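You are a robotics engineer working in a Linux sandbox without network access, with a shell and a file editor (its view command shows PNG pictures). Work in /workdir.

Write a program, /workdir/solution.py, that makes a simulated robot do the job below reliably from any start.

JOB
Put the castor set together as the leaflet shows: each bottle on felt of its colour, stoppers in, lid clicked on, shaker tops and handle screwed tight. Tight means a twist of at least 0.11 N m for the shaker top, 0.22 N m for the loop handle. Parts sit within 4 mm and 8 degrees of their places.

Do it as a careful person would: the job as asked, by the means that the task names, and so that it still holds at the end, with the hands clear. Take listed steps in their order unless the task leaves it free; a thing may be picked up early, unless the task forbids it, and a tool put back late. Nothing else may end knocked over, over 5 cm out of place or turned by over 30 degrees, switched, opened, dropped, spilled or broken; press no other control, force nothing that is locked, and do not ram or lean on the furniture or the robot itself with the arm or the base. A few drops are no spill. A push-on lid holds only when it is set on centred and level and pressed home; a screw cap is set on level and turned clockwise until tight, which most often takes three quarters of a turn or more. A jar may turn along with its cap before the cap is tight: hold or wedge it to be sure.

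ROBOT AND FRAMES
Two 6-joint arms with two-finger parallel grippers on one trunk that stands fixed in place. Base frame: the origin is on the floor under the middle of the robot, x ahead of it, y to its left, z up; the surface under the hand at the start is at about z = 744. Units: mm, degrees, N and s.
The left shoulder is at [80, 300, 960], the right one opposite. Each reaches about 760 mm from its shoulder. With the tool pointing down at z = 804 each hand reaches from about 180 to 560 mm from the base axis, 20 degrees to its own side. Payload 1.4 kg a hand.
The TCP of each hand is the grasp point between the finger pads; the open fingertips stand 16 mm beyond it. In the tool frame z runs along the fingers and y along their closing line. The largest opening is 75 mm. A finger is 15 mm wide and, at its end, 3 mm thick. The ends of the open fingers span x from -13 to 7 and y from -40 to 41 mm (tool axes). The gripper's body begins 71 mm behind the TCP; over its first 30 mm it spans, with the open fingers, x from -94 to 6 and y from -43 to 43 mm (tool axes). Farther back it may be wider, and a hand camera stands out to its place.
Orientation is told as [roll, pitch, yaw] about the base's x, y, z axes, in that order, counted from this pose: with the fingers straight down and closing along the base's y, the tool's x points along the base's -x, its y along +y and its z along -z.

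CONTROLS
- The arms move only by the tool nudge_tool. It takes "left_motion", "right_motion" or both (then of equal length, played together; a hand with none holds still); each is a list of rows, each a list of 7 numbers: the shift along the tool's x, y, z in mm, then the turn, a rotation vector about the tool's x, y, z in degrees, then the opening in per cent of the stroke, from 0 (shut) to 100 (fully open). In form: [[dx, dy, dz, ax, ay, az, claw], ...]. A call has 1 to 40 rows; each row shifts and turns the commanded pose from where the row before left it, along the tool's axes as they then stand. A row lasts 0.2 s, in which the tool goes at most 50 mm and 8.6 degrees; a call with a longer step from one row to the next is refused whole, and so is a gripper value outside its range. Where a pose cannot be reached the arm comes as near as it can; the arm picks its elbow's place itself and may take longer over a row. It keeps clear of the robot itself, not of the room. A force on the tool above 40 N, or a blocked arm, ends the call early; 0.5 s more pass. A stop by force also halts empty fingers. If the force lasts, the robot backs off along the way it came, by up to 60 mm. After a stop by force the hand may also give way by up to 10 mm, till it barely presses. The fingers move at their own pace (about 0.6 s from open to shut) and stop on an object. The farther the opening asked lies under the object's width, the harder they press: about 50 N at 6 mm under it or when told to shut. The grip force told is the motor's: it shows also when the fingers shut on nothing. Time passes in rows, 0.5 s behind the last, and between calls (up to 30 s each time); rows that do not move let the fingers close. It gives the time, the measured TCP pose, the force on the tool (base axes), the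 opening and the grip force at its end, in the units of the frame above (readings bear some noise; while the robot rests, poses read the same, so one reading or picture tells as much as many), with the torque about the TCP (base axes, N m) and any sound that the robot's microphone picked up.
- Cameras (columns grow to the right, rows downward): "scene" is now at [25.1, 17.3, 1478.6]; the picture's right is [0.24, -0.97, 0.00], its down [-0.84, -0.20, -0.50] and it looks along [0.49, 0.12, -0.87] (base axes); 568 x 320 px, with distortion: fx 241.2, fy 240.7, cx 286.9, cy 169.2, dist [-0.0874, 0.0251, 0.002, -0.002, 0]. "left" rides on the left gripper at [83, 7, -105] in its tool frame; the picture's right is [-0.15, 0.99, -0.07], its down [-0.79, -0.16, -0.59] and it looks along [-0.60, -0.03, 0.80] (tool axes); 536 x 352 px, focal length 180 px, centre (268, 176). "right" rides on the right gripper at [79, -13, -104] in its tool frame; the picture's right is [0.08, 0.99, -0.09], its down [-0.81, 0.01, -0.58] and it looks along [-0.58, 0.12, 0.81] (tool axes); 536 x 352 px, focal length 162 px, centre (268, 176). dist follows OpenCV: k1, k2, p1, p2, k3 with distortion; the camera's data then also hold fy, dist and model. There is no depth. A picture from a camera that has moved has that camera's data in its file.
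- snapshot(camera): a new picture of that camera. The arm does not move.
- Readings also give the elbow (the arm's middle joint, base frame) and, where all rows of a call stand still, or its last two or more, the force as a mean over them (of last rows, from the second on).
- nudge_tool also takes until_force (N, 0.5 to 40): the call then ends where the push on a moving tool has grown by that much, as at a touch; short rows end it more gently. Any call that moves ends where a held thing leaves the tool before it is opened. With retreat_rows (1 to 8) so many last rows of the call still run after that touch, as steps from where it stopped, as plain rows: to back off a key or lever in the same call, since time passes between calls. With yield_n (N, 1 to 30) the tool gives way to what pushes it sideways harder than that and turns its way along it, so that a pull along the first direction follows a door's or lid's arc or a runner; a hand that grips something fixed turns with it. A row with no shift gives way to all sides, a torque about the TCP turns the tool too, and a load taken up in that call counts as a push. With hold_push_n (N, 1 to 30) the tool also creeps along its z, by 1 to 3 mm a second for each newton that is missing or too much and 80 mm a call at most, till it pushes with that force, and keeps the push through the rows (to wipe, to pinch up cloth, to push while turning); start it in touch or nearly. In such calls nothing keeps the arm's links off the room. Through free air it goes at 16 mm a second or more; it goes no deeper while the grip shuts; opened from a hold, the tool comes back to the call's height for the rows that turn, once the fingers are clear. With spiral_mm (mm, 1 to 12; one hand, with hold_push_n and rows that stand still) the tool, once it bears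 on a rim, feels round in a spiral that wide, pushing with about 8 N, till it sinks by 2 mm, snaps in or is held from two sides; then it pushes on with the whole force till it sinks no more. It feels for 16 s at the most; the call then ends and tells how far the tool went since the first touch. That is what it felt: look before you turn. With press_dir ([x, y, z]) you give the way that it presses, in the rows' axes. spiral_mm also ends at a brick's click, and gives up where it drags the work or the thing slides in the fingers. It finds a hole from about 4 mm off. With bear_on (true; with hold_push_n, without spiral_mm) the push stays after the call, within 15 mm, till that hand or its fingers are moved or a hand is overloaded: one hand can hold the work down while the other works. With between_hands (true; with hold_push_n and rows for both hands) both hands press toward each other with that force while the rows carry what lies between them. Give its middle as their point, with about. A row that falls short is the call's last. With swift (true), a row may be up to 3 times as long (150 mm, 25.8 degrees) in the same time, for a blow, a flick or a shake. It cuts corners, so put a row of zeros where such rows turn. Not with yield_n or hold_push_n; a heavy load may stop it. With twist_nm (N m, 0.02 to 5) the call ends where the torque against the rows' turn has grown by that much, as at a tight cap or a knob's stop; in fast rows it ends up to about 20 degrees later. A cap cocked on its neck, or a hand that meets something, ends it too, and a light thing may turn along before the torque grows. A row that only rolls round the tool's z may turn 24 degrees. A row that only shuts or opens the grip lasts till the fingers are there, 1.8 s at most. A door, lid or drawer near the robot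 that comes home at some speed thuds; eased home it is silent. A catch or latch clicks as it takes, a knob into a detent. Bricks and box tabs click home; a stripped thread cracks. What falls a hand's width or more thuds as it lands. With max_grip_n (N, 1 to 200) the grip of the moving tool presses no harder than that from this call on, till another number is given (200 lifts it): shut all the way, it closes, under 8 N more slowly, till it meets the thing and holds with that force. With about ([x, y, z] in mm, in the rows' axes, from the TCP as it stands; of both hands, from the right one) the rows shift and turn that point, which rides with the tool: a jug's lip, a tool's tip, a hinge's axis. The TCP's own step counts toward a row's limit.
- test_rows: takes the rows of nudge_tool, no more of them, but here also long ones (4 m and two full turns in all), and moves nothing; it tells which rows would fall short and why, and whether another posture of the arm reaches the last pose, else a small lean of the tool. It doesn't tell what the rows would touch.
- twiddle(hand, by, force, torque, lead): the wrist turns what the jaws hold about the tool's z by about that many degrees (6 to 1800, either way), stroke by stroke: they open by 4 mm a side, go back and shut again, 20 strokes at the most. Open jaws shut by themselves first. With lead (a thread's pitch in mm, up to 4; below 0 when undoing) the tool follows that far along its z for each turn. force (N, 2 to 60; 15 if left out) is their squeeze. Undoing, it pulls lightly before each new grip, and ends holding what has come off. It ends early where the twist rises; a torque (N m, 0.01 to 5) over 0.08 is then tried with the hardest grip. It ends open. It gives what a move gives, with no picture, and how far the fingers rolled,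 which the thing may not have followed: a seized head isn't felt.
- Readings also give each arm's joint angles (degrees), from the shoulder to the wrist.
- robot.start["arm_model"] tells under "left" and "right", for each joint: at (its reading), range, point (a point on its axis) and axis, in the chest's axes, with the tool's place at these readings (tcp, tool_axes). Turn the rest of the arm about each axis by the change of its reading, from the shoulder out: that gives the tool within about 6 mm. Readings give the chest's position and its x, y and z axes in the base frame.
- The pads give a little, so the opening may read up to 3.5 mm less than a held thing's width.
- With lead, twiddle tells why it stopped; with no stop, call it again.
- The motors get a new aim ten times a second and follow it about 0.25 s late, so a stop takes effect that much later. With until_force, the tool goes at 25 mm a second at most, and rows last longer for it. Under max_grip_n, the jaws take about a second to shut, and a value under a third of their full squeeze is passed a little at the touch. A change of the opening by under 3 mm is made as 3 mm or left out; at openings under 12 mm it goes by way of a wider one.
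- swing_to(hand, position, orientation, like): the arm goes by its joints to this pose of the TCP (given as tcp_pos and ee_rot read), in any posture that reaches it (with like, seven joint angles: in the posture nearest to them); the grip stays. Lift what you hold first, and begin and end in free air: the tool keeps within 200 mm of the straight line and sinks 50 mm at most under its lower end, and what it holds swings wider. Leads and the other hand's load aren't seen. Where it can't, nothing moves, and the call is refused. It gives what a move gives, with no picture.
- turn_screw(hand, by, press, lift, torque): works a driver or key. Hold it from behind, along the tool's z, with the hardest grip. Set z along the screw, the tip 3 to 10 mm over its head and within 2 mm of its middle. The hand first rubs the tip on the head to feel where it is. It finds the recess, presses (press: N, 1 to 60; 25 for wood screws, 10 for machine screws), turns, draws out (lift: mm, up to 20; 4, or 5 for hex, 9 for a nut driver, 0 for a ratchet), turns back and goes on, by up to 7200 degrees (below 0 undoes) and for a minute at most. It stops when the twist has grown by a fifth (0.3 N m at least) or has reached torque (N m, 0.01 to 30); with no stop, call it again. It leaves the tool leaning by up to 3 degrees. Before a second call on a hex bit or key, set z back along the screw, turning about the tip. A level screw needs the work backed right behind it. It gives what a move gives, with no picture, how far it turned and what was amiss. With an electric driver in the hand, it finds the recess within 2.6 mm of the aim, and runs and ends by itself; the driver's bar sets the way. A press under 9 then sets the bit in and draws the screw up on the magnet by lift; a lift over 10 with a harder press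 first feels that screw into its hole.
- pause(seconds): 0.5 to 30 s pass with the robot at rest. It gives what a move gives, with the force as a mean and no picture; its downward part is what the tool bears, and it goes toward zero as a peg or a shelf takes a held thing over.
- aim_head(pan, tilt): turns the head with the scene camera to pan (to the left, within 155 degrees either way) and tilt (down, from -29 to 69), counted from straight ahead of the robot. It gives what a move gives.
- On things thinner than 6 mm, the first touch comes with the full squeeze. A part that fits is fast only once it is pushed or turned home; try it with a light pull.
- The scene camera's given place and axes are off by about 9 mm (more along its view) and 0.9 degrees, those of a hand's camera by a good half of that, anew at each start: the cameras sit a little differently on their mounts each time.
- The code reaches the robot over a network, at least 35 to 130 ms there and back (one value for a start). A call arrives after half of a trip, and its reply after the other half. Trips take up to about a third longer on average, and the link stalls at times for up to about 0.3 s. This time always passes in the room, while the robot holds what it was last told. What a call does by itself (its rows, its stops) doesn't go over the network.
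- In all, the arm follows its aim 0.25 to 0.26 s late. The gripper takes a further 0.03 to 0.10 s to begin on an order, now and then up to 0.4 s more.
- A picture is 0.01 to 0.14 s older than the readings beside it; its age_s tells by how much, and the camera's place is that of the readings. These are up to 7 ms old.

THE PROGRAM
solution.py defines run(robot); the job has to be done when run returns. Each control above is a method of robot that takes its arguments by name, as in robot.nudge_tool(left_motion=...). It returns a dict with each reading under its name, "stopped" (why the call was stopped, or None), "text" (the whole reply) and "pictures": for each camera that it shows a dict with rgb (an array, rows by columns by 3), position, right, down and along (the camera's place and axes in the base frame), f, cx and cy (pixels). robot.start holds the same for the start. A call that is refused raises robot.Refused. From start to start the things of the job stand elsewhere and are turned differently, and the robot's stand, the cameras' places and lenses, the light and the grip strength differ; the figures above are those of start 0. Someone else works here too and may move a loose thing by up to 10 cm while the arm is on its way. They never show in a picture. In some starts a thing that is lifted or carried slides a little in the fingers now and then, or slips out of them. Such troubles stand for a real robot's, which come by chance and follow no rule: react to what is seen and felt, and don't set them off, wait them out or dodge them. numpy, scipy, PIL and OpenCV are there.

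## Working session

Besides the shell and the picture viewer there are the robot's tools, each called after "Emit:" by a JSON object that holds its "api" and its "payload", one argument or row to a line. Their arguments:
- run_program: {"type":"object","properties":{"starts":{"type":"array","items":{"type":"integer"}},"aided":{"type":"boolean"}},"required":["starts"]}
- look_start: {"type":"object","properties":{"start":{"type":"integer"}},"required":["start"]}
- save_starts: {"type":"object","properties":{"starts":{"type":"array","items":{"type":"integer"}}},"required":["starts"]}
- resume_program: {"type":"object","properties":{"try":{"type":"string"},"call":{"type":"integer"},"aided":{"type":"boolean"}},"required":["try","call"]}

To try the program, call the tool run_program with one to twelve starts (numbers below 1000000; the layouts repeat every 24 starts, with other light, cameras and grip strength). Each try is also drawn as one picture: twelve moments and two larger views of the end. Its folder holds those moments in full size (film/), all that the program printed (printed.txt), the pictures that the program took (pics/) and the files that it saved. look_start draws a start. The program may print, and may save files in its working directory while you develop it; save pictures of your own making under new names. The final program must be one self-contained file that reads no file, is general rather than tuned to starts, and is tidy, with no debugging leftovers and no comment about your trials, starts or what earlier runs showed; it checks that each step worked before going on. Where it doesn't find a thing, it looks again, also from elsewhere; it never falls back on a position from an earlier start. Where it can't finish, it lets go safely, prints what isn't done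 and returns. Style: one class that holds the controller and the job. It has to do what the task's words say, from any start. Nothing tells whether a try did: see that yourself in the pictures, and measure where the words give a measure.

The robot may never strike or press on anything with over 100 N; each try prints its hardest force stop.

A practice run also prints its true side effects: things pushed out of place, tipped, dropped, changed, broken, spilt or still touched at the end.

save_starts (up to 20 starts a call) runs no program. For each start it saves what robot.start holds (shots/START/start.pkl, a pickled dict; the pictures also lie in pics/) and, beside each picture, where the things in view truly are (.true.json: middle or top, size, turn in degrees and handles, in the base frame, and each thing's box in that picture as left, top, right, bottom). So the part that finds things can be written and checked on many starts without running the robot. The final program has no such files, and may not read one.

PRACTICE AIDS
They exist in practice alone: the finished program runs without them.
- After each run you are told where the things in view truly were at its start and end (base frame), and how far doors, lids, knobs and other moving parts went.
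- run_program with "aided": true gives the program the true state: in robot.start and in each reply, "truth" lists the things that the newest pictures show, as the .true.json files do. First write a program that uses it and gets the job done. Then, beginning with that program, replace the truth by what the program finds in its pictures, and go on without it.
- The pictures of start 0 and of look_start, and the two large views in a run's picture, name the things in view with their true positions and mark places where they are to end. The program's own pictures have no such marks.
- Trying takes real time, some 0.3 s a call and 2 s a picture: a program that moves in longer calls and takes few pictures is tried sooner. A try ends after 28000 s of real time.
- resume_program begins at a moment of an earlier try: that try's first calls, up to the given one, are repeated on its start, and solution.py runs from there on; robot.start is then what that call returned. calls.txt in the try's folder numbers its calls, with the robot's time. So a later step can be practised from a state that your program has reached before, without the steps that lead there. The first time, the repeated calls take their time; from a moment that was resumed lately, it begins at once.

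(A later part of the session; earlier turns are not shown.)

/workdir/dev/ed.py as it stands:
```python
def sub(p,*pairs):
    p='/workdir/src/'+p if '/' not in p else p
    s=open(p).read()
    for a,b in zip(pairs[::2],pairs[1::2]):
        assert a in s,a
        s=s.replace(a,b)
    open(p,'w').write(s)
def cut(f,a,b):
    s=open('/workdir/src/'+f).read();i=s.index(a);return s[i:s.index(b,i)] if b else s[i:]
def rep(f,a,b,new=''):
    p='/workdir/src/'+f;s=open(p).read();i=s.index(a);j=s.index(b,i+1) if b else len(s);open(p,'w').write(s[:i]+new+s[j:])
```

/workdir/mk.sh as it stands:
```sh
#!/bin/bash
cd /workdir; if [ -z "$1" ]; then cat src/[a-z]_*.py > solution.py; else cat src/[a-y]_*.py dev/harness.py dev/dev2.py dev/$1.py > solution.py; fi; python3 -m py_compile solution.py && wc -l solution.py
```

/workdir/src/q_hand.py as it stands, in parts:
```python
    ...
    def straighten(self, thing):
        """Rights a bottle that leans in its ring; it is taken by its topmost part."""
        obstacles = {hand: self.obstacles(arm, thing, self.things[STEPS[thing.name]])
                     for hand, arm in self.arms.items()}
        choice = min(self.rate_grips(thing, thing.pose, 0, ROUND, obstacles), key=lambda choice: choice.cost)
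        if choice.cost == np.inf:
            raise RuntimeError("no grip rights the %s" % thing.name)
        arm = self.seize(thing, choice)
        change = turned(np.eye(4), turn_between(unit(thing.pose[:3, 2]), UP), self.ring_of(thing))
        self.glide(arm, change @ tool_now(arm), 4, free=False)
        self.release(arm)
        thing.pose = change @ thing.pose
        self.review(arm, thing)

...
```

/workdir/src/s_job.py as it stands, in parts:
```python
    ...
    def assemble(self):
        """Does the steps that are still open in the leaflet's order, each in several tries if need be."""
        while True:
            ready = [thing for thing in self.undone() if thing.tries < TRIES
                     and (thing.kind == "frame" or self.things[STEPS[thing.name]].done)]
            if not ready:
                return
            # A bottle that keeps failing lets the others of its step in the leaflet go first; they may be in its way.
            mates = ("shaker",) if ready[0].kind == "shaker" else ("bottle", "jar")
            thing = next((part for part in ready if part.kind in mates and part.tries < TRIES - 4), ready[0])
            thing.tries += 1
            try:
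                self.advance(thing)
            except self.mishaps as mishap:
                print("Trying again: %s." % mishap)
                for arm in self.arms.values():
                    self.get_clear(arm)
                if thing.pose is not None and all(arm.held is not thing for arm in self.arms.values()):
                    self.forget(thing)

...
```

View /workdir/v2.png

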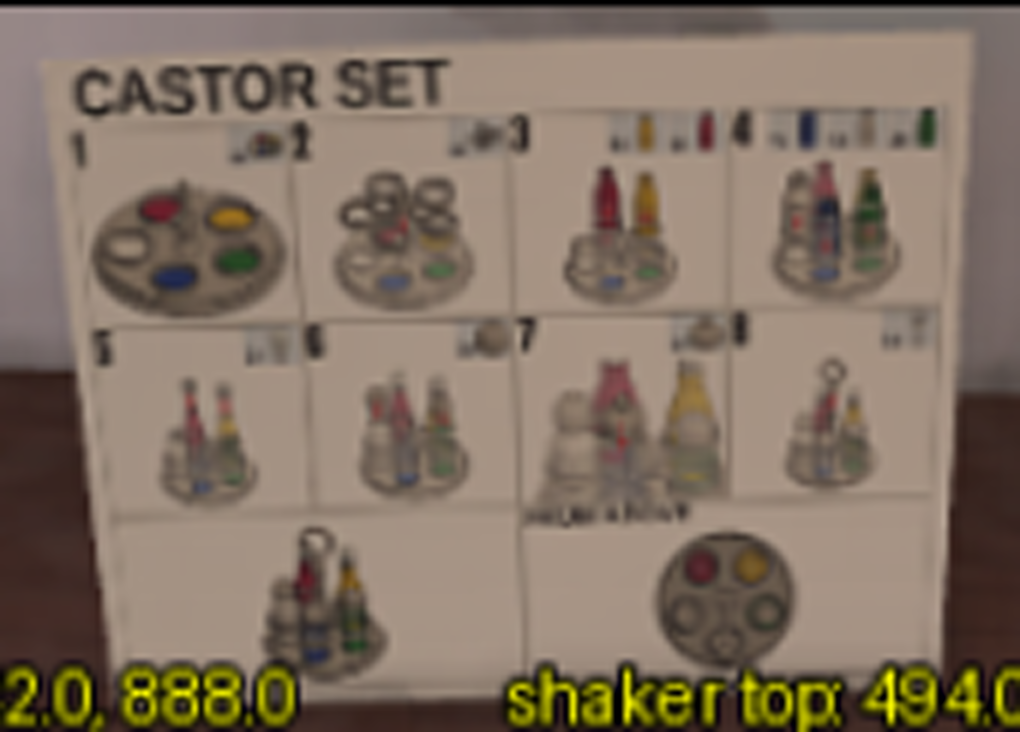

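```bash
cd /workdir/dev; python3 - <<'E'
from ed import *
sub('s_job.py','mates = ("shaker",) if ready[0].kind == "shaker" else ("bottle", "jar")','mates = ("bottle",) if ready[0].kind == "bottle" else ("jar", "shaker")')
E
cd ..; ./mk.sh rs
```

```text
2365 solution.py
```

Emit:
{"api": "resume_program", "payload": {
  "try": "051_start241",
  "call": 397,
  "aided": true
}}

```text
start 241: the program ran to its end; ended at 1118 s after 95 calls; force stops 0; side effects: none; picture: runs/055_start241/film.png
truly, at the start (base frame, mm): castor stand middle [584.0, -10.0, 790.0], turned -17.0 degrees; bottle frame middle [514.0, -273.0, 761.0], turned -74.0 degrees; red vinegar bottle middle [729.0, 247.0, 801.0], turned 9.0 degrees; yellow oil bottle middle [324.0, 214.0, 801.0], turned 44.0 degrees; green pepper shaker middle [322.0, 326.0, 794.0], turned -20.0 degrees; white salt shaker middle [561.0, 222.0, 794.0], turned 68.0 degrees; blue mustard jar middle [512.0, 325.0, 790.0], turned -105.0 degrees; glass stopper middle [371.0, -184.0, 769.0], turned 2.0 degrees; glass stopper middle [560.0, -387.0, 769.0], turned 85.0 degrees; shaker top middle [432.0, 283.0, 758.0], turned -23.0 degrees; shaker top middle [363.0, -73.0, 758.0], turned -168.0 degrees; mustard lid middle [663.0, 224.0, 764.0], turned 117.0 degrees; loop handle middle [738.0, -215.0, 757.0], turned 11.0 degrees
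truly, at the end (base frame, mm): castor stand middle [584.0, -10.0, 790.0], turned -17.0 degrees; bottle frame middle [582.0, -15.0, 810.0], turned -17.0 degrees; red vinegar bottle middle [564.0, 46.0, 818.0], turned -5.0 degrees; yellow oil bottle middle [630.0, 26.0, 818.0], turned 82.0 degrees; green pepper shaker middle [631.0, -44.0, 811.0], turned 139.0 degrees; white salt shaker middle [526.0, -11.0, 811.0], turned 43.0 degrees; blue mustard jar middle [566.0, -65.0, 807.0], turned -155.0 degrees; glass stopper middle [371.0, -184.0, 769.0], turned 2.0 degrees; glass stopper middle [560.0, -387.0, 769.0], turned 85.0 degrees; shaker top middle [432.0, 283.0, 758.0], turned -23.0 degrees; shaker top middle [363.0, -73.0, 758.0], turned -168.0 degrees; mustard lid middle [663.0, 224.0, 764.0], turned 117.0 degrees; loop handle middle [738.0, -215.0, 757.0], turned 11.0 degrees
```

```bash
cd /workdir; cut -c1-220 $(ls -d runs/*_start241 | tail -1)/log.txt
```

```text
# GREEN SHAKER c2 t 903
FOUND green shaker e-t [0.4 0.  2.1] t91 y-104 14
STAGE green shaker [311.1 173.9] left -1 0 40.5 cost 169.7 33.5
  fit 20 green shaker 3 [-0. -0.  0.] 40 e-t [-0.5 -0.1  2.1] t91 y-104
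MOVED [-10.    0.4   1.6] [-0.  0. -1.] 26 39.4 e-t [-3.   1.4 -2.8] t90 y-132
  press 34 [ 0.2 -0.6  0.4] -3,1,5.8:1 -4,1,4.6:1 -4,1,3.3:2 -4,1,2.6:4 -4,1,2.6:5 39.4
  fit 40 green shaker 2 [-0.2  0.   0. ] 46 e-t [-0.5 -0.   2.7] t90 y46
# GREEN SHAKER c40 t 986
 plan right -32 56 25.6 cost 6.5 5.2
  fit 47 green shaker 3 [-0.  0. -0.] 46 e-t [-0.5 -0.2  0.6] t90 y46
  held 57 25.0 e-t [ 0.4 -1.1  0.8] t90 y46
  side 69 [ 0.9 -3.2  1.5  0.   0.   0. ] 61 [ 0.8 -3.1  1.5 -0.1 -0.1  0. ] 61 e-t [-1.3 -2.3 -0.2] t2 y139
  held 69 25.0 e-t [-1.3 -2.3 -0.2] t2 y139
  fit 69 frame 3 [-0.9  0.3  0.8  0.   0.   0.1] 32 e-t [0.  4.3 1.3] t0 y-16
  press 87 [0.9 1.1 1.2] -1,-0,2.6:3 -1,-0,-1.3:0 -1,-0,-1.6:2 -0,-1,-1.1:5 25.0
  fit 94 green shaker 2 [-0.3 -1.4 -2.1] 50 e-t [-0.6 -1.6 -0.2] t0 y139
  => [-0.3 -1.4 -2.1] e-t [-0.6 -1.6 -0.2] t0 y139
END 95 t 1118.2 MB 165 cpu 20.7
VERDICT y 1 333/-112; r 1 300/-112; w 1 174/-103; g 1 270/-103; b 1 305/-93 handle 256/-142 tilt 92
```

```bash
cd /workdir/dev; export OPENBLAS_NUM_THREADS=1; python3 - <<'E'
from ed import *
sub('q_hand.py','ROUND, obstacles), key=lambda choice: choice.cost)','ROUND, obstacles), key=lambda grip: (grip.risk, grip.cost))')
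E
cd ..; ./mk.sh; awk 'length>120' solution.py; grep -n "pickle\|open(\|truth\|imwrite" solution.py; sed -n 1,22p solution.py; cp solution.py dev/solution_056.py.bak; cd dev; (timeout 150 python3 a34.py 0 1 3 > /tmp/a34.log 2>&1 &); time python3 smoke.py 10 0.0 | tail -3; cut -c1-400 /tmp/a34.log
```

```text
2240 solution.py
"""Assembles the castor set: frame, five bottles, stoppers, shaker tops, lid and handle.

The arms are first calibrated from their own hand cameras.  Every part is then located by
fitting its outline to several pictures, and every step is checked before the next begins.
Lengths are in mm and angles in degrees; part dimensions are given for a set of scale 1.
"""
import contextlib
import functools
import itertools
from types import SimpleNamespace as Record

import cv2
import numpy as np
from numpy.linalg import inv as inverse
from scipy import ndimage, sparse
from scipy.linalg import block_diag
from scipy.optimize import linear_sum_assignment
from scipy.sparse.csgraph import connected_components, dijkstra
from scipy.spatial import ConvexHull, cKDTree
from scipy.spatial.transform import Rotation

HANDS = ("left", "right")
The castor set is assembled.
real 100.66089510917664 sim 1404.9000000001276 calls 669
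1 599 t:l30[r50 127] t:r44[r60 82] h:r50!16/50>r-36/56[r70 67][r60 82] 39
3 468 h:r-1!22/-2>l-36/56[l40 120][l40 90] 46
real	1m41.571s
user	1m40.314s
sys	0m0.451s
```

Emit:
{"api": "run_program", "payload": {
  "starts": [265,267,269,271,274,277,280,283,285,287]
}}

```text
start 265: the program ran to its end; ended at 2761 s after 1312 calls; force stops 0; side effects: none; picture: runs/056_start265/film.png
truly, at the start (base frame, mm): castor stand middle [584.0, -10.0, 790.0], turned -17.0 degrees; bottle frame middle [514.0, -273.0, 761.0], turned -74.0 degrees; red vinegar bottle middle [729.0, 247.0, 801.0], turned 9.0 degrees; yellow oil bottle middle [324.0, 214.0, 801.0], turned 44.0 degrees; green pepper shaker middle [322.0, 326.0, 794.0], turned -20.0 degrees; white salt shaker middle [561.0, 222.0, 794.0], turned 68.0 degrees; blue mustard jar middle [512.0, 325.0, 790.0], turned -105.0 degrees; glass stopper middle [371.0, -184.0, 769.0], turned 2.0 degrees; glass stopper middle [560.0, -387.0, 769.0], turned 85.0 degrees; shaker top middle [432.0, 283.0, 758.0], turned -23.0 degrees; shaker top middle [363.0, -73.0, 758.0], turned -168.0 degrees; mustard lid middle [663.0, 224.0, 764.0], turned 117.0 degrees; loop handle middle [738.0, -215.0, 757.0], turned 11.0 degrees
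truly, at the end (base frame, mm): castor stand middle [583.0, -9.0, 790.0], turned -17.0 degrees; bottle frame middle [581.0, -14.0, 810.0], turned -18.0 degrees; red vinegar bottle middle [565.0, 47.0, 818.0], turned 2.0 degrees; yellow oil bottle middle [630.0, 26.0, 818.0], turned 81.0 degrees; green pepper shaker middle [631.0, -44.0, 811.0], turned -131.0 degrees; white salt shaker middle [524.0, -10.0, 811.0], turned 1.0 degrees; blue mustard jar middle [566.0, -65.0, 807.0], turned -127.0 degrees; glass stopper middle [631.0, 26.0, 881.0], turned 38.0 degrees; glass stopper middle [565.0, 47.0, 881.0], turned 133.0 degrees; shaker top middle [524.0, -10.0, 861.0], turned 49.0 degrees; shaker top middle [631.0, -44.0, 861.0], turned -92.0 degrees; mustard lid middle [566.0, -65.0, 857.0], turned 77.0 degrees; loop handle middle [583.0, -9.0, 898.0], turned -89.0 degrees
Trying again: the handle is not where it was.
The castor set is assembled.

start 267: the program ran to its end; ended at 2857 s after 1354 calls; force stops 0; side effects: none; picture: runs/056_start267/film.png
truly, at the start (base frame, mm): castor stand middle [509.0, 167.0, 781.0], turned -101.0 degrees; bottle frame middle [390.0, -85.0, 752.0], turned 139.0 degrees; red vinegar bottle middle [379.0, 275.0, 793.0], turned -110.0 degrees; yellow oil bottle middle [637.0, 454.0, 793.0], turned -109.0 degrees; green pepper shaker middle [394.0, 355.0, 785.0], turned -13.0 degrees; white salt shaker middle [424.0, 423.0, 785.0], turned 150.0 degrees; blue mustard jar middle [445.0, 306.0, 781.0], turned 27.0 degrees; glass stopper middle [330.0, 96.0, 760.0], turned 165.0 degrees; glass stopper middle [278.0, 63.0, 760.0], turned 62.0 degrees; shaker top middle [543.0, 341.0, 749.0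], turned -11.0 degrees; shaker top middle [657.0, 260.0, 749.0], turned 102.0 degrees; mustard lid middle [559.0, 590.0, 754.0], turned -172.0 degrees; loop handle middle [617.0, -33.0, 750.0], turned -156.0 degrees; stopper holder middle [554.0, -85.0, 752.0], turned -99.0 degrees
truly, at the end (base frame, mm): castor stand middle [509.0, 167.0, 781.0], turned -101.0 degrees; bottle frame middle [508.0, 172.0, 801.0], turned -173.0 degrees; red vinegar bottle middle [563.0, 192.0, 810.0], turned -128.0 degrees; yellow oil bottle middle [549.0, 123.0, 810.0], turned -142.0 degrees; green pepper shaker middle [480.0, 115.0, 802.0], turned -97.0 degrees; white salt shaker middle [501.0, 225.0, 802.0], turned 91.0 degrees; blue mustard jar middle [450.0, 179.0, 798.0], turned 7.0 degrees; glass stopper middle [562.0, 192.0, 873.0], turned -168.0 degrees; glass stopper middle [548.0, 123.0, 873.0], turned 118.0 degrees; shaker top middle [501.0, 225.0, 853.0], turned 66.0 degrees; shaker top middle [480.0, 115.0, 853.0], turned 157.0 degrees; mustard lid middle [450.0, 179.0, 849.0], turned 140.0 degrees; loop handle middle [509.0, 167.0, 891.0], turned 105.0 degrees
Trying again: the handle is not where it was.
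The castor set is assembled.

start 269: the program ran to its end; ended at 2926 s after 1401 calls; force stops 0; side effects: none; picture: runs/056_start269/film.png
truly, at the start (base frame, mm): castor stand middle [573.0, 47.0, 776.0], turned 173.0 degrees; bottle frame middle [339.0, -133.0, 747.0], turned -111.0 degrees; red vinegar bottle middle [414.0, 320.0, 787.0], turned 109.0 degrees; yellow oil bottle middle [574.0, 240.0, 787.0], turned 180.0 degrees; green pepper shaker middle [580.0, 483.0, 780.0], turned 161.0 degrees; white salt shaker middle [349.0, 150.0, 780.0], turned 17.0 degrees; blue mustard jar middle [511.0, 263.0, 775.0], turned 85.0 degrees; glass stopper middle [567.0, -330.0, 755.0], turned -48.0 degrees; glass stopper middle [461.0, -178.0, 755.0], turned -169.0 degrees; shaker top middle [391.0, 34.0, 744.0], turned 14.0 degrees; shaker top middle [377.0, 417.0, 744.0], turned 27.0 degrees; mustard lid middle [331.0, 205.0, 749.0], turned 68.0 degrees; loop handle middle [601.0, -190.0, 745.0], turned -34.0 degrees; stopper holder middle [528.0, -219.0, 747.0], turned -98.0 degrees
truly, at the end (base frame, mm): castor stand middle [573.0, 48.0, 776.0], turned 173.0 degrees; bottle frame middle [569.0, 44.0, 796.0], turned -43.0 degrees; red vinegar bottle middle [601.0, -3.0, 804.0], turned 83.0 degrees; yellow oil bottle middle [533.0, 6.0, 804.0], turned 151.0 degrees; green pepper shaker middle [520.0, 72.0, 797.0], turned 70.0 degrees; white salt shaker middle [630.0, 58.0, 797.0], turned -19.0 degrees; blue mustard jar middle [581.0, 106.0, 792.0], turned 57.0 degrees; glass stopper middle [601.0, -3.0, 867.0], turned -26.0 degrees; glass stopper middle [534.0, 6.0, 867.0], turned -149.0 degrees; shaker top middle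 [630.0, 58.0, 846.0], turned -52.0 degrees; shaker top middle [520.0, 72.0, 846.0], turned -97.0 degrees; mustard lid middle [581.0, 106.0, 843.0], turned 105.0 degrees; loop handle middle [573.0, 48.0, 884.0], turned 82.0 degrees
The castor set is assembled.

start 271: the program ran to its end; ended at 2739 s after 1308 calls; force stops 0; side effects: none; picture: runs/056_start271/film.png
truly, at the start (base frame, mm): castor stand middle [474.0, 142.0, 790.0], turned 100.0 degrees; bottle frame middle [479.0, -206.0, 763.0], turned 25.0 degrees; red vinegar bottle middle [603.0, 169.0, 800.0], turned 108.0 degrees; yellow oil bottle middle [479.0, 373.0, 800.0], turned 139.0 degrees; green pepper shaker middle [544.0, 308.0, 793.0], turned -124.0 degrees; white salt shaker middle [663.0, 102.0, 793.0], turned 92.0 degrees; blue mustard jar middle [491.0, 447.0, 789.0], turned -91.0 degrees; glass stopper middle [563.0, -76.0, 771.0], turned -56.0 degrees; glass stopper middle [694.0, -181.0, 771.0], turned 112.0 degrees; shaker top middle [571.0, 364.0, 761.0], turned -180.0 degrees; shaker top middle [391.0, 387.0, 761.0], turned -169.0 degrees; mustard lid middle [406.0, 267.0, 766.0], turned -3.0 degrees; loop handle middle [517.0, 15.0, 760.0], turned 62.0 degrees
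truly, at the end (base frame, mm): castor stand middle [474.0, 141.0, 790.0], turned 100.0 degrees; bottle frame middle [476.0, 137.0, 808.0], turned 28.0 degrees; red vinegar bottle middle [437.0, 102.0, 815.0], turned 97.0 degrees; yellow oil bottle middle [426.0, 165.0, 815.0], turned 98.0 degrees; green pepper shaker middle [482.0, 194.0, 809.0], turned 100.0 degrees; white salt shaker middle [498.0, 94.0, 809.0], turned -42.0 degrees; blue mustard jar middle [525.0, 149.0, 805.0], turned -117.0 degrees; glass stopper middle [437.0, 103.0, 872.0], turned -42.0 degrees; glass stopper middle [426.0, 165.0, 872.0], turned 153.0 degrees; shaker top middle [498.0, 94.0, 854.0], turned -179.0 degrees; shaker top middle [482.0, 194.0, 854.0], turned 179.0 degrees; mustard lid middle [525.0, 149.0, 850.0], turned -23.0 degrees; loop handle middle [474.0, 141.0, 888.0], turned 0.0 degrees
The castor set is assembled.

start 274: the program ran to its end; ended at 2294 s after 1110 calls; force stops 0; side effects: none; picture: runs/056_start274/film.png
truly, at the start (base frame, mm): castor stand middle [394.0, 204.0, 781.0], turned -165.0 degrees; bottle frame middle [405.0, -44.0, 754.0], turned -79.0 degrees; red vinegar bottle middle [347.0, 432.0, 792.0], turned -154.0 degrees; yellow oil bottle middle [619.0, 469.0, 792.0], turned 7.0 degrees; green pepper shaker middle [554.0, 220.0, 785.0], turned 61.0 degrees; white salt shaker middle [580.0, 296.0, 785.0], turned 42.0 degrees; blue mustard jar middle [407.0, 602.0, 781.0], turned -81.0 degrees; glass stopper middle [565.0, 150.0, 762.0], turned -106.0 degrees; glass stopper middle [678.0, 62.0, 762.0], turned -78.0 degrees; shaker top middle [262.0, 352.0, 752.0], turned 164.0 degrees; shaker top middle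 [297.0, 608.0, 752.0], turned 89.0 degrees; mustard lid middle [288.0, 413.0, 756.0], turned 46.0 degrees; loop handle middle [460.0, -170.0, 750.0], turned -13.0 degrees
truly, at the end (base frame, mm): castor stand middle [394.0, 205.0, 781.0], turned -166.0 degrees; bottle frame middle [392.0, 201.0, 800.0], turned -22.0 degrees; red vinegar bottle middle [436.0, 170.0, 808.0], turned 154.0 degrees; yellow oil bottle middle [374.0, 155.0, 808.0], turned -29.0 degrees; green pepper shaker middle [340.0, 210.0, 801.0], turned -71.0 degrees; white salt shaker middle [441.0, 236.0, 801.0], turned -65.0 degrees; blue mustard jar middle [380.0, 259.0, 797.0], turned -135.0 degrees; glass stopper middle [373.0, 155.0, 867.0], turned -94.0 degrees; glass stopper middle [436.0, 171.0, 867.0], turned -81.0 degrees; shaker top middle [340.0, 210.0, 848.0], turned 20.0 degrees; shaker top middle [441.0, 236.0, 848.0], turned 0.0 degrees; mustard lid middle [380.0, 259.0, 844.0], turned -5.0 degrees; loop handle middle [394.0, 205.0, 883.0], turned -67.0 degrees
The castor set is assembled.

start 277: the program ran to its end; ended at 3104 s after 1470 calls; force stops 0; side effects: none; picture: runs/056_start277/film.png
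truly, at the start (base frame, mm): castor stand middle [457.0, 62.0, 772.0], turned -102.0 degrees; bottle frame middle [367.0, -260.0, 746.0], turned 43.0 degrees; red vinegar bottle middle [312.0, 426.0, 782.0], turned 173.0 degrees; yellow oil bottle middle [553.0, 188.0, 782.0], turned 177.0 degrees; green pepper shaker middle [316.0, 257.0, 775.0], turned 30.0 degrees; white salt shaker middle [564.0, 425.0, 775.0], turned -153.0 degrees; blue mustard jar middle [523.0, 235.0, 771.0], turned -47.0 degrees; glass stopper middle [610.0, 92.0, 753.0], turned 23.0 degrees; glass stopper middle [622.0, -181.0, 753.0], turned 72.0 degrees; shaker top middle [631.0, 274.0, 744.0], turned -119.0 degrees; shaker top middle [313.0, 77.0, 744.0], turned -32.0 degrees; mustard lid middle [452.0, 259.0, 748.0], turned -8.0 degrees; loop handle middle [602.0, -256.0, 746.0], turned 122.0 degrees; stopper holder middle [559.0, -201.0, 746.0], turned -93.0 degrees
truly, at the end (base frame, mm): castor stand middle [457.0, 63.0, 772.0], turned -103.0 degrees; bottle frame middle [460.0, 59.0, 789.0], turned 41.0 degrees; red vinegar bottle middle [504.0, 83.0, 797.0], turned 77.0 degrees; yellow oil bottle middle [490.0, 24.0, 797.0], turned 158.0 degrees; green pepper shaker middle [429.0, 18.0, 790.0], turned 54.0 degrees; white salt shaker middle [452.0, 114.0, 790.0], turned -1.0 degrees; blue mustard jar middle [405.0, 75.0, 786.0], turned -67.0 degrees; glass stopper middle [490.0, 24.0, 853.0], turned 17.0 degrees; glass stopper middle [504.0, 83.0, 853.0], turned 93.0 degrees; shaker top middle [452.0, 114.0, 835.0], turned -103.0 degrees; shaker top middle [429.0, 18.0, 835.0], turned -142.0 degrees; mustard lid middle [405.0, 75.0, 831.0], turned -42.0 degrees; loop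 handle middle [457.0, 63.0, 868.0], turned -73.0 degrees
Trying again: the handle is not where it was.
The castor set is assembled.

start 280: the program ran to its end; ended at 2616 s after 1222 calls; force stops 0; side effects: none; picture: runs/056_start280/film.png
truly, at the start (base frame, mm): castor stand middle [424.0, 189.0, 776.0], turned -119.0 degrees; bottle frame middle [425.0, -224.0, 746.0], turned -60.0 degrees; red vinegar bottle middle [381.0, 344.0, 787.0], turned -170.0 degrees; yellow oil bottle middle [252.0, 417.0, 787.0], turned 18.0 degrees; green pepper shaker middle [598.0, 348.0, 780.0], turned 19.0 degrees; white salt shaker middle [413.0, 448.0, 780.0], turned 97.0 degrees; blue mustard jar middle [258.0, 326.0, 775.0], turned -66.0 degrees; glass stopper middle [564.0, -153.0, 768.0], turned 54.0 degrees; glass stopper middle [602.0, 193.0, 755.0], turned 43.0 degrees; shaker top middle [345.0, 505.0, 744.0], turned 72.0 degrees; shaker top middle [415.0, 549.0, 744.0], turned 84.0 degrees; mustard lid middle [592.0, 285.0, 749.0], turned 7.0 degrees; loop handle middle [677.0, -42.0, 742.0], turned -105.0 degrees; stopper holder middle [578.0, -89.0, 746.0], turned -79.0 degrees
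truly, at the end (base frame, mm): castor stand middle [423.0, 189.0, 776.0], turned -119.0 degrees; bottle frame middle [419.0, 186.0, 796.0], turned -47.0 degrees; red vinegar bottle middle [482.0, 196.0, 805.0], turned 155.0 degrees; yellow oil bottle middle [448.0, 135.0, 805.0], turned -33.0 degrees; green pepper shaker middle [379.0, 149.0, 797.0], turned -56.0 degrees; white salt shaker middle [435.0, 249.0, 797.0], turned -19.0 degrees; blue mustard jar middle [371.0, 218.0, 793.0], turned -100.0 degrees; glass stopper middle [482.0, 197.0, 868.0], turned 80.0 degrees; glass stopper middle [448.0, 136.0, 868.0], turned 54.0 degrees; shaker top middle [435.0, 249.0, 848.0], turned -160.0 degrees; shaker top middle [379.0, 149.0, 848.0], turned -149.0 degrees; mustard lid middle [371.0, 218.0, 844.0], turned -12.0 degrees; loop handle middle [423.0, 189.0, 886.0], turned 88.0 degrees
The castor set is assembled.

start 283: the program ran to its end; ended at 2699 s after 1286 calls; force stops 0; side effects: none; picture: runs/056_start283/film.png
truly, at the start (base frame, mm): castor stand middle [476.0, 50.0, 788.0], turned -97.0 degrees; bottle frame middle [371.0, -216.0, 761.0], turned -62.0 degrees; red vinegar bottle middle [545.0, 176.0, 799.0], turned 176.0 degrees; yellow oil bottle middle [598.0, 12.0, 799.0], turned 3.0 degrees; green pepper shaker middle [268.0, 250.0, 792.0], turned -81.0 degrees; white salt shaker middle [611.0, 103.0, 792.0], turned 161.0 degrees; blue mustard jar middle [337.0, 364.0, 788.0], turned 3.0 degrees; glass stopper middle [525.0, -190.0, 781.0], turned -21.0 degrees; glass stopper middle [486.0, -258.0, 769.0], turned -138.0 degrees; shaker top middle [331.0, -72.0, 759.0], turned -85.0 degrees; shaker top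 middle [280.0, 179.0, 759.0], turned 91.0 degrees; mustard lid middle [330.0, 109.0, 763.0], turned -170.0 degrees; loop handle middle [658.0, -135.0, 757.0], turned -63.0 degrees; stopper holder middle [557.0, -213.0, 761.0], turned -78.0 degrees
truly, at the end (base frame, mm): castor stand middle [475.0, 50.0, 788.0], turned -98.0 degrees; bottle frame middle [473.0, 46.0, 807.0], turned -26.0 degrees; red vinegar bottle middle [524.0, 77.0, 815.0], turned 161.0 degrees; yellow oil bottle middle [515.0, 13.0, 815.0], turned 3.0 degrees; green pepper shaker middle [451.0, 1.0, 808.0], turned -116.0 degrees; white salt shaker middle [466.0, 105.0, 808.0], turned 87.0 degrees; blue mustard jar middle [421.0, 57.0, 804.0], turned -41.0 degrees; glass stopper middle [523.0, 77.0, 873.0], turned 9.0 degrees; glass stopper middle [515.0, 13.0, 873.0], turned -105.0 degrees; shaker top middle [451.0, 1.0, 854.0], turned 63.0 degrees; shaker top middle [466.0, 105.0, 854.0], turned -119.0 degrees; mustard lid middle [421.0, 57.0, 851.0], turned -169.0 degrees; loop handle middle [475.0, 50.0, 890.0], turned -34.0 degrees
The castor set is assembled.

start 285: the program ran to its end; ended at 2462 s after 1170 calls; force stops 0; side effects: none; picture: runs/056_start285/film.png
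truly, at the start (base frame, mm): castor stand middle [449.0, -150.0, 776.0], turned -108.0 degrees; bottle frame middle [236.0, -446.0, 746.0], turned -51.0 degrees; red vinegar bottle middle [412.0, 101.0, 787.0], turned 154.0 degrees; yellow oil bottle middle [441.0, 168.0, 787.0], turned 125.0 degrees; green pepper shaker middle [500.0, 82.0, 780.0], turned 6.0 degrees; white salt shaker middle [615.0, -195.0, 780.0], turned 59.0 degrees; blue mustard jar middle [506.0, -31.0, 775.0], turned 16.0 degrees; glass stopper middle [443.0, -471.0, 768.0], turned 134.0 degrees; glass stopper middle [536.0, -453.0, 755.0], turned 153.0 degrees; shaker top middle [395.0, 6.0, 744.0], turned 18.0 degrees; shaker top middle [316.0, -64.0, 744.0], turned 31.0 degrees; mustard lid middle [598.0, 102.0, 749.0], turned 164.0 degrees; loop handle middle [334.0, -285.0, 742.0], turned 9.0 degrees; stopper holder middle [451.0, -380.0, 746.0], turned -88.0 degrees; leaflet middle [406.0, 714.0, 864.0], turned 167.0 degrees
truly, at the end (base frame, mm): castor stand middle [449.0, -150.0, 776.0], turned -108.0 degrees; bottle frame middle [445.0, -155.0, 796.0], turned -36.0 degrees; red vinegar bottle middle [504.0, -132.0, 804.0], turned 129.0 degrees; yellow oil bottle middle [482.0, -198.0, 804.0], turned 100.0 degrees; green pepper shaker middle [413.0, -199.0, 797.0], turned -74.0 degrees; white salt shaker middle [447.0, -91.0, 797.0], turned 30.0 degrees; blue mustard jar middle [391.0, -132.0, 793.0], turned 7.0 degrees; glass stopper middle [504.0, -132.0, 868.0], turned 173.0 degrees; glass stopper middle [482.0, -198.0, 868.0], turned 175.0 degrees; shaker top middle [413.0, -199.0, 847.0], turned 10.0 degrees; shaker top middle [447.0, -91.0, 847.0], turned 47.0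 degrees; mustard lid middle [391.0, -132.0, 844.0], turned 128.0 degrees; loop handle middle [449.0, -150.0, 886.0], turned 138.0 degrees
The castor set is assembled.

start 287: the program ran to its end; ended at 2544 s after 1170 calls; force stops 0; side effects: none; picture: runs/056_start287/film.png
truly, at the start (base frame, mm): castor stand middle [374.0, 155.0, 790.0], turned 26.0 degrees; bottle frame middle [372.0, -142.0, 760.0], turned -91.0 degrees; red vinegar bottle middle [555.0, 344.0, 801.0], turned -61.0 degrees; yellow oil bottle middle [259.0, 521.0, 801.0], turned -52.0 degrees; green pepper shaker middle [374.0, 443.0, 794.0], turned 58.0 degrees; white salt shaker middle [298.0, 337.0, 794.0], turned -32.0 degrees; blue mustard jar middle [406.0, 322.0, 789.0], turned 17.0 degrees; glass stopper middle [599.0, -172.0, 769.0], turned 0.0 degrees; glass stopper middle [563.0, 113.0, 769.0], turned -125.0 degrees; shaker top middle [454.0, 463.0, 758.0], turned 138.0 degrees; shaker top middle [254.0, 393.0, 758.0], turned 31.0 degrees; mustard lid middle [354.0, 545.0, 763.0], turned -94.0 degrees; loop handle middle [398.0, -266.0, 757.0], turned 27.0 degrees; stopper holder middle [513.0, -127.0, 760.0], turned -86.0 degrees
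truly, at the end (base frame, mm): castor stand middle [374.0, 155.0, 790.0], turned 26.0 degrees; bottle frame middle [369.0, 151.0, 810.0], turned -47.0 degrees; red vinegar bottle middle [321.0, 183.0, 818.0], turned -88.0 degrees; yellow oil bottle middle [384.0, 214.0, 818.0], turned -108.0 degrees; green pepper shaker middle [431.0, 163.0, 811.0], turned -43.0 degrees; white salt shaker middle [330.0, 115.0, 811.0], turned -118.0 degrees; blue mustard jar middle [399.0, 102.0, 807.0], turned -9.0 degrees; glass stopper middle [321.0, 183.0, 882.0], turned 46.0 degrees; glass stopper middle [384.0, 213.0, 882.0], turned -99.0 degrees; shaker top middle [330.0, 115.0, 861.0], turned 56.0 degrees; shaker top middle [431.0, 163.0, 861.0], turned -109.0 degrees; mustard lid middle [399.0, 102.0, 858.0], turned -166.0 degrees; loop handle middle [374.0, 155.0, 900.0], turned -160.0 degrees
Trying again: the handle is not where it was.
Trying again: the handle is not where it was.
The castor set is assembled.
```

```bash
cd /workdir; export OPENBLAS_NUM_THREADS=1; cat dev/chk.py; cd dev; python3 chk.py <<'E'
265 583 -9 790 -17 565 47 818 630 26 818 631 -44 811 524 -10 811 566 -65 807 631 26 881 565 47 881 524 -10 861 631 -44 861 566 -65 857 583 -9 898
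267 509 167 781 -101 563 192 810 549 123 810 480 115 802 501 225 802 450 179 798 562 192 873 548 123 873 501 225 853 480 115 853 450 179 849 509 167 891
269 573 48 776 173 601 -3 804 533 6 804 520 72 797 630 58 797 581 106 792 601 -3 867 534 6 867 630 58 846 520 72 846 581 106 843 573 48 884
271 474 141 790 100 437 102 815 426 165 815 482 194 809 498 94 809 525 149 805 437 103 872 426 165 872 498 94 854 482 194 854 525 149 850 474 141 888
274 394 205 781 -166 436 170 808 374 155 808 340 210 801 441 236 801 380 259 797 373 155 867 436 171 867 340 210 848 441 236 848 380 259 844 394 205 883
277 457 63 772 -103 504 83 797 490 24 797 429 18 790 452 114 790 405 75 786 490 24 853 504 83 853 452 114 835 429 18 835 405 75 831 457 63 868
280 423 189 776 -119 482 196 805 448 135 805 379 149 797 435 249 797 371 218 793 482 197 868 448 136 868 435 249 848 379 149 848 371 218 844 423 189 886
283 475 50 788 -98 524 77 815 515 13 815 451 1 808 466 105 808 421 57 804 523 77 873 515 13 873 451 1 854 466 105 854 421 57 851 475 50 890
285 449 -150 776 -108 504 -132 804 482 -198 804 413 -199 797 447 -91 797 391 -132 793 504 -132 868 482 -198 868 413 -199 847 447 -91 847 391 -132 844 449 -150 886
287 374 155 790 26 321 183 818 384 214 818 431 163 811 330 115 811 399 102 807 321 183 882 384 213 882 330 115 861 431 163 861 399 102 858 374 155 900
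E
cd ..; for k in 265 267 277 287; do echo; echo $k; ls runs/056_start$k/pics | grep png | sed 's/.png//' | sort -n | tail -62 | tr '\n' ' ' | sed 's/_left/L/g;s/_right/R/g'; done
```

```text
import numpy as np,sys
for line in sys.stdin:
    v=np.array(line.split(),float);k,st,yaw=int(v[0]),v[1:4],v[4];P=v[5:].reshape(-1,3);red,yel,gre,whi,blu=P[:5];caps=P[5:10];h=P[10]
    s=np.mean([np.hypot(*(b-st)[:2]) for b in P[:5]])/55;o=[]
    for i,(b,dz) in enumerate(((yel,59),(red,59),(whi,46.8),(blu,47.3),(gre,46.8))):
        a=np.radians(yaw+54+72*i);c=caps[np.argmin([np.hypot(*(c-b)[:2]) for c in caps])]
        o.append('%s %.1f %.1f/%+.1f'%('yrwbg'[i],np.hypot(*((b-st)[:2]-55*s*np.array([np.cos(a),np.sin(a)]))),np.hypot(*(c-b)[:2]),c[2]-b[2]-dz*s))
    print(k,'s%.2f'%s,' | '.join(o),'| h %.1f/%+.1f'%(np.hypot(*(h-st)[:2]),h[2]-st[2]-102*s))
265 s1.07 y 0.4 1.0/-0.2 | r 1.2 0.0/-0.2 | w 0.1 0.0/-0.1 | b 0.4 0.0/-0.6 | g 1.3 0.0/-0.1 | h 0.0/-1.2
267 s1.08 y 0.8 1.0/-0.8 | r 0.2 1.0/-0.8 | w 1.3 0.0/+0.4 | b 0.9 0.0/-0.1 | g 0.2 0.0/+0.4 | h 0.0/-0.3
269 s1.06 y 0.6 1.0/+0.6 | r 0.2 0.0/+0.6 | w 1.1 0.0/-0.5 | b 1.0 0.0/+1.0 | g 0.6 0.0/-0.5 | h 0.0/+0.1
271 s0.97 y 0.8 0.0/+0.1 | r 0.8 1.0/+0.1 | w 0.9 0.0/-0.2 | b 1.8 0.0/-0.7 | g 0.7 0.0/-0.2 | h 0.0/-0.4
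274 s1.00 y 1.1 1.0/+0.0 | r 0.4 1.0/+0.0 | w 1.9 0.0/+0.2 | b 1.0 0.0/-0.3 | g 1.4 0.0/+0.2 | h 0.0/+0.1
277 s0.94 y 1.1 0.0/+0.3 | r 0.9 0.0/+0.3 | w 0.9 0.0/+0.8 | b 1.4 0.0/+0.3 | g 1.3 0.0/+0.8 | h 0.0/-0.4
280 s1.09 y 0.4 1.0/-1.2 | r 0.5 1.0/-1.2 | w 1.4 0.0/+0.1 | b 0.3 0.0/-0.4 | g 0.8 0.0/+0.1 | h 0.0/-0.9
283 s1.00 y 1.3 0.0/-1.0 | r 1.2 1.0/-1.0 | w 1.0 0.0/-0.8 | b 0.8 0.0/-0.3 | g 0.5 0.0/-0.8 | h 0.0/-0.1
285 s1.08 y 1.9 0.0/+0.3 | r 1.5 0.0/+0.3 | w 2.0 0.0/-0.5 | b 1.6 0.0/-0.0 | g 1.5 0.0/-0.5 | h 0.0/-0.0
287 s1.07 y 0.9 1.0/+0.6 | r 0.9 0.0/+0.6 | w 1.8 0.0/-0.3 | b 0.9 0.0/+0.2 | g 1.5 0.0/-0.3 | h 0.0/+0.4

265
596R 598R 601L 604L 606L 612L 614L 616L 618L 620R 622R 645L 647L 771R 773R 775R 781R 783R 785R 787R 789L 791L 816R 818R 990L 993L 995L 1001L 1003L 1005L 1007L 1009R 1011R 1034L 1036L 1039R 1041R 1043R 1049R 1065R 1067R 1069R 1071R 1073R 1076R 1078R 1080R 1082R 1084R 1091R 1093R 1096R 1098R 1100L 1102L 1130R 1132R 1376R 1378R 1380R 1382R 1384R 
267
581L 583L 590L 592L 594L 596L 598R 600R 624L 626L 758L 760L 762L 768L 770L 772L 774L 776R 778R 858L 860L 998L 1000L 1002L 1008L 1010L 1012L 1014L 1016R 1018R 1040L 1042L 1046R 1048R 1050R 1052R 1054R 1056R 1058R 1060R 1062R 1064R 1066R 1074R 1087R 1089R 1092L 1094L 1096L 1102L 1105L 1107L 1109L 1111R 1113R 1138L 1140L 1417L 1419L 1421L 1423L 1425L 
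277
603R 605R 608L 610L 612L 618L 621L 623L 625L 627R 629R 681L 683L 832L 835L 837L 845L 847L 849L 852L 854R 856R 889L 891L 1057L 1060L 1062L 1068L 1070L 1072L 1074L 1076R 1078R 1100L 1102L 1106R 1108R 1110R 1116R 1128R 1130R 1132R 1134R 1136R 1138R 1140R 1142R 1144R 1147R 1155R 1157R 1159R 1161R 1163L 1165L 1198R 1200R 1536L 1538L 1540L 1542L 1544L 
287
576L 579L 581L 587L 590L 592L 594L 596R 598R 618L 621L 725L 727L 729L 735L 737L 740L 742L 744R 746R 768L 770L 872L 876L 878L 884L 886L 888L 890L 892R 894R 916L 918L 922R 924R 926R 929R 931R 933R 935R 937R 940R 943R 946R 952R 954R 956R 958R 960L 962L 987R 989R 992L 995L 998L 1000L 1002L 1229L 1231L 1233L 1235L 1237L 
```

View /workdir/runs/056_start287/film.png

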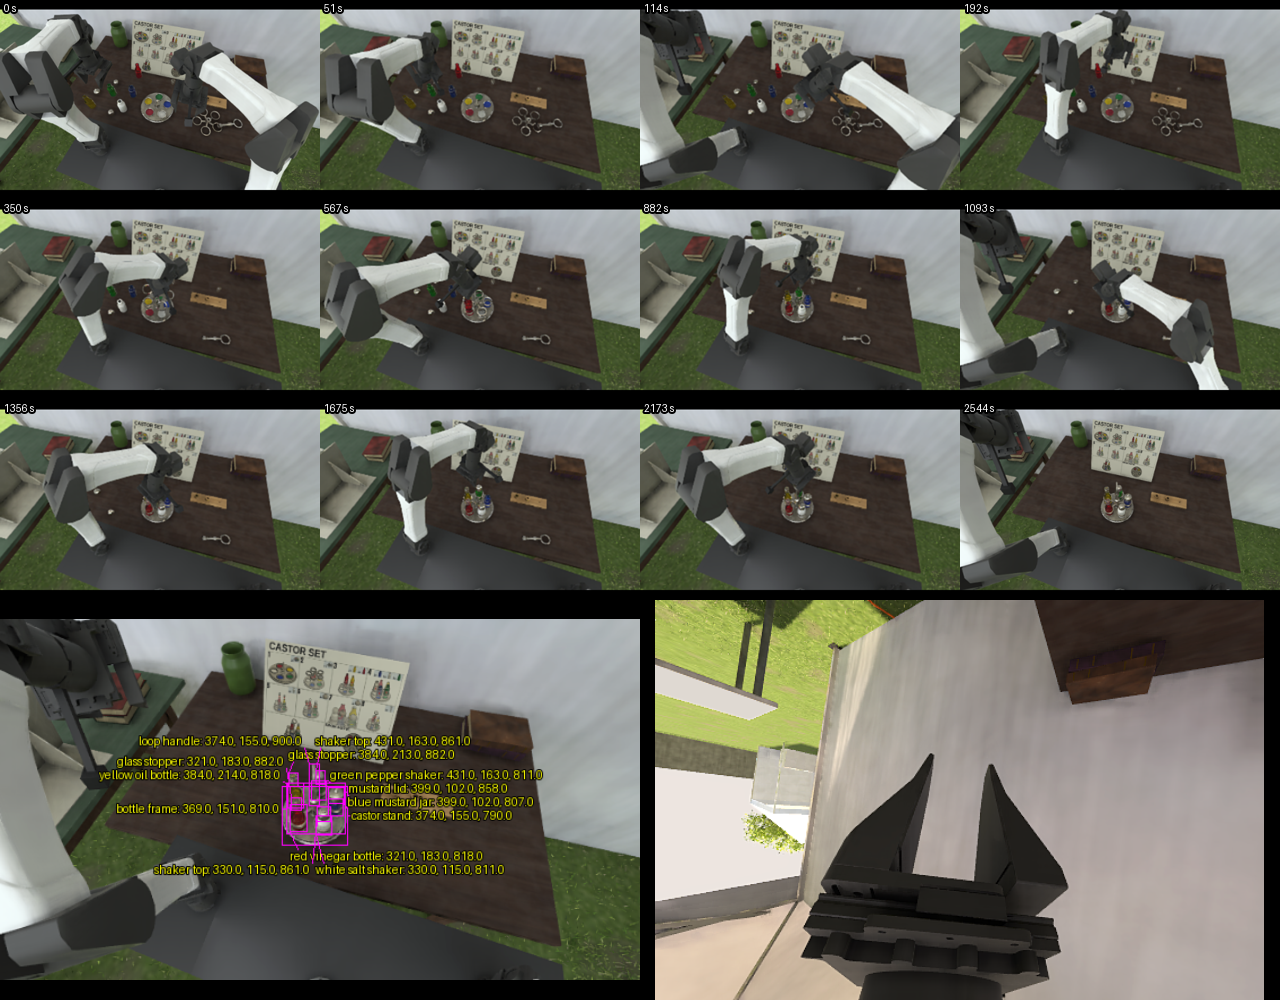

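```bash
cd /workdir; python3 - <<'E'
import glob,cv2,numpy as np
rows=[]
for k,ns in ((265,(1043,1049,1065,1067,1069)),(277,(1110,1116,1128,1130,1132)),(267,(1046,1048,1050,1052,1066)),(287,(926,946,987,989,992))):
    r=[]
    for n in ns:
        f=glob.glob(f'runs/056_start{k}/pics/{n}_*.png')[0];im=cv2.resize(cv2.imread(f)[::-1,::-1],None,fx=.58,fy=.58,interpolation=cv2.INTER_AREA);cv2.putText(im,f'{k}:{n}',(4,14),0,.5,(0,255,255),1);r.append(im)
    rows.append(np.hstack(r))
cv2.imwrite('v.png',np.vstack(rows))
E
cmp solution.py runs/056_start287/solution.py && echo same; grep -n "#" solution.py | grep -i "start [0-9]\|trial\|run 0\|debug\|todo"; grep -c "^class " solution.py; grep -n "print(" solution.py
```

```text
same
1
2196:                print("Trying again: %s." % mishap)
2233:            print("Giving up: %s." % failure)
2236:        print("Not done: %s." % ", ".join(names) if names else "The castor set is assembled.")
```

View /workdir/v.png

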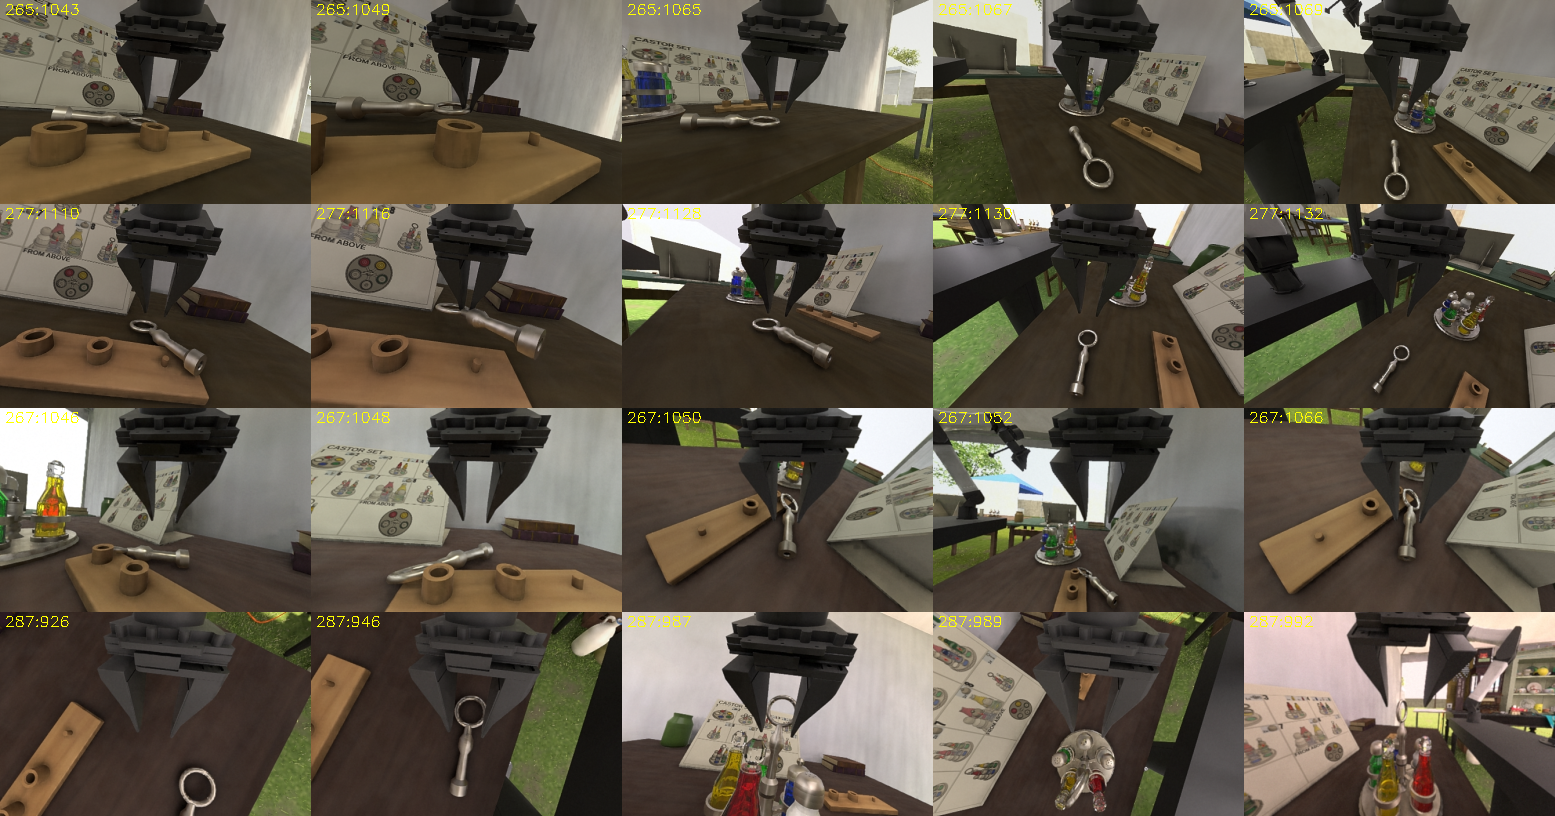

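```bash
cd /workdir; cmp solution.py dev/solution_056.py.bak && ./mk.sh rs
```

```text
2365 solution.py
```

Emit:
{"api": "resume_program", "payload": {
  "try": "051_start223",
  "call": 1338,
  "aided": true
}}

```text
start 223: the program ran to its end; ended at 3117 s after 47 calls; force stops 0; side effects: none; picture: runs/057_start223/film.png
truly, at the start (base frame, mm): castor stand middle [474.0, 142.0, 790.0], turned 100.0 degrees; bottle frame middle [479.0, -206.0, 763.0], turned 25.0 degrees; red vinegar bottle middle [603.0, 169.0, 800.0], turned 108.0 degrees; yellow oil bottle middle [479.0, 373.0, 800.0], turned 139.0 degrees; green pepper shaker middle [544.0, 308.0, 793.0], turned -124.0 degrees; white salt shaker middle [663.0, 102.0, 793.0], turned 92.0 degrees; blue mustard jar middle [491.0, 447.0, 789.0], turned -91.0 degrees; glass stopper middle [563.0, -76.0, 771.0], turned -56.0 degrees; glass stopper middle [694.0, -181.0, 771.0], turned 112.0 degrees; shaker top middle [571.0, 364.0, 761.0], turned -180.0 degrees; shaker top middle [391.0, 387.0, 761.0], turned -169.0 degrees; mustard lid middle [406.0, 267.0, 766.0], turned -3.0 degrees; loop handle middle [517.0, 15.0, 760.0], turned 62.0 degrees
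truly, at the end (base frame, mm): castor stand middle [471.0, 142.0, 790.0], turned 98.0 degrees; bottle frame middle [473.0, 137.0, 808.0], turned 24.0 degrees; red vinegar bottle middle [433.0, 106.0, 815.0], turned 98.0 degrees; yellow oil bottle middle [425.0, 167.0, 815.0], turned 114.0 degrees; green pepper shaker middle [481.0, 194.0, 809.0], turned 91.0 degrees; white salt shaker middle [494.0, 94.0, 809.0], turned -17.0 degrees; blue mustard jar middle [523.0, 148.0, 805.0], turned -117.0 degrees; glass stopper middle [426.0, 167.0, 873.0], turned -35.0 degrees; glass stopper middle [433.0, 106.0, 872.0], turned 141.0 degrees; shaker top middle [494.0, 94.0, 854.0], turned -154.0 degrees; shaker top middle [481.0, 194.0, 854.0], turned 169.0 degrees; mustard lid middle [523.0, 148.0, 850.0], turned -20.0 degrees; loop handle middle [471.0, 142.0, 888.0], turned -60.0 degrees
```

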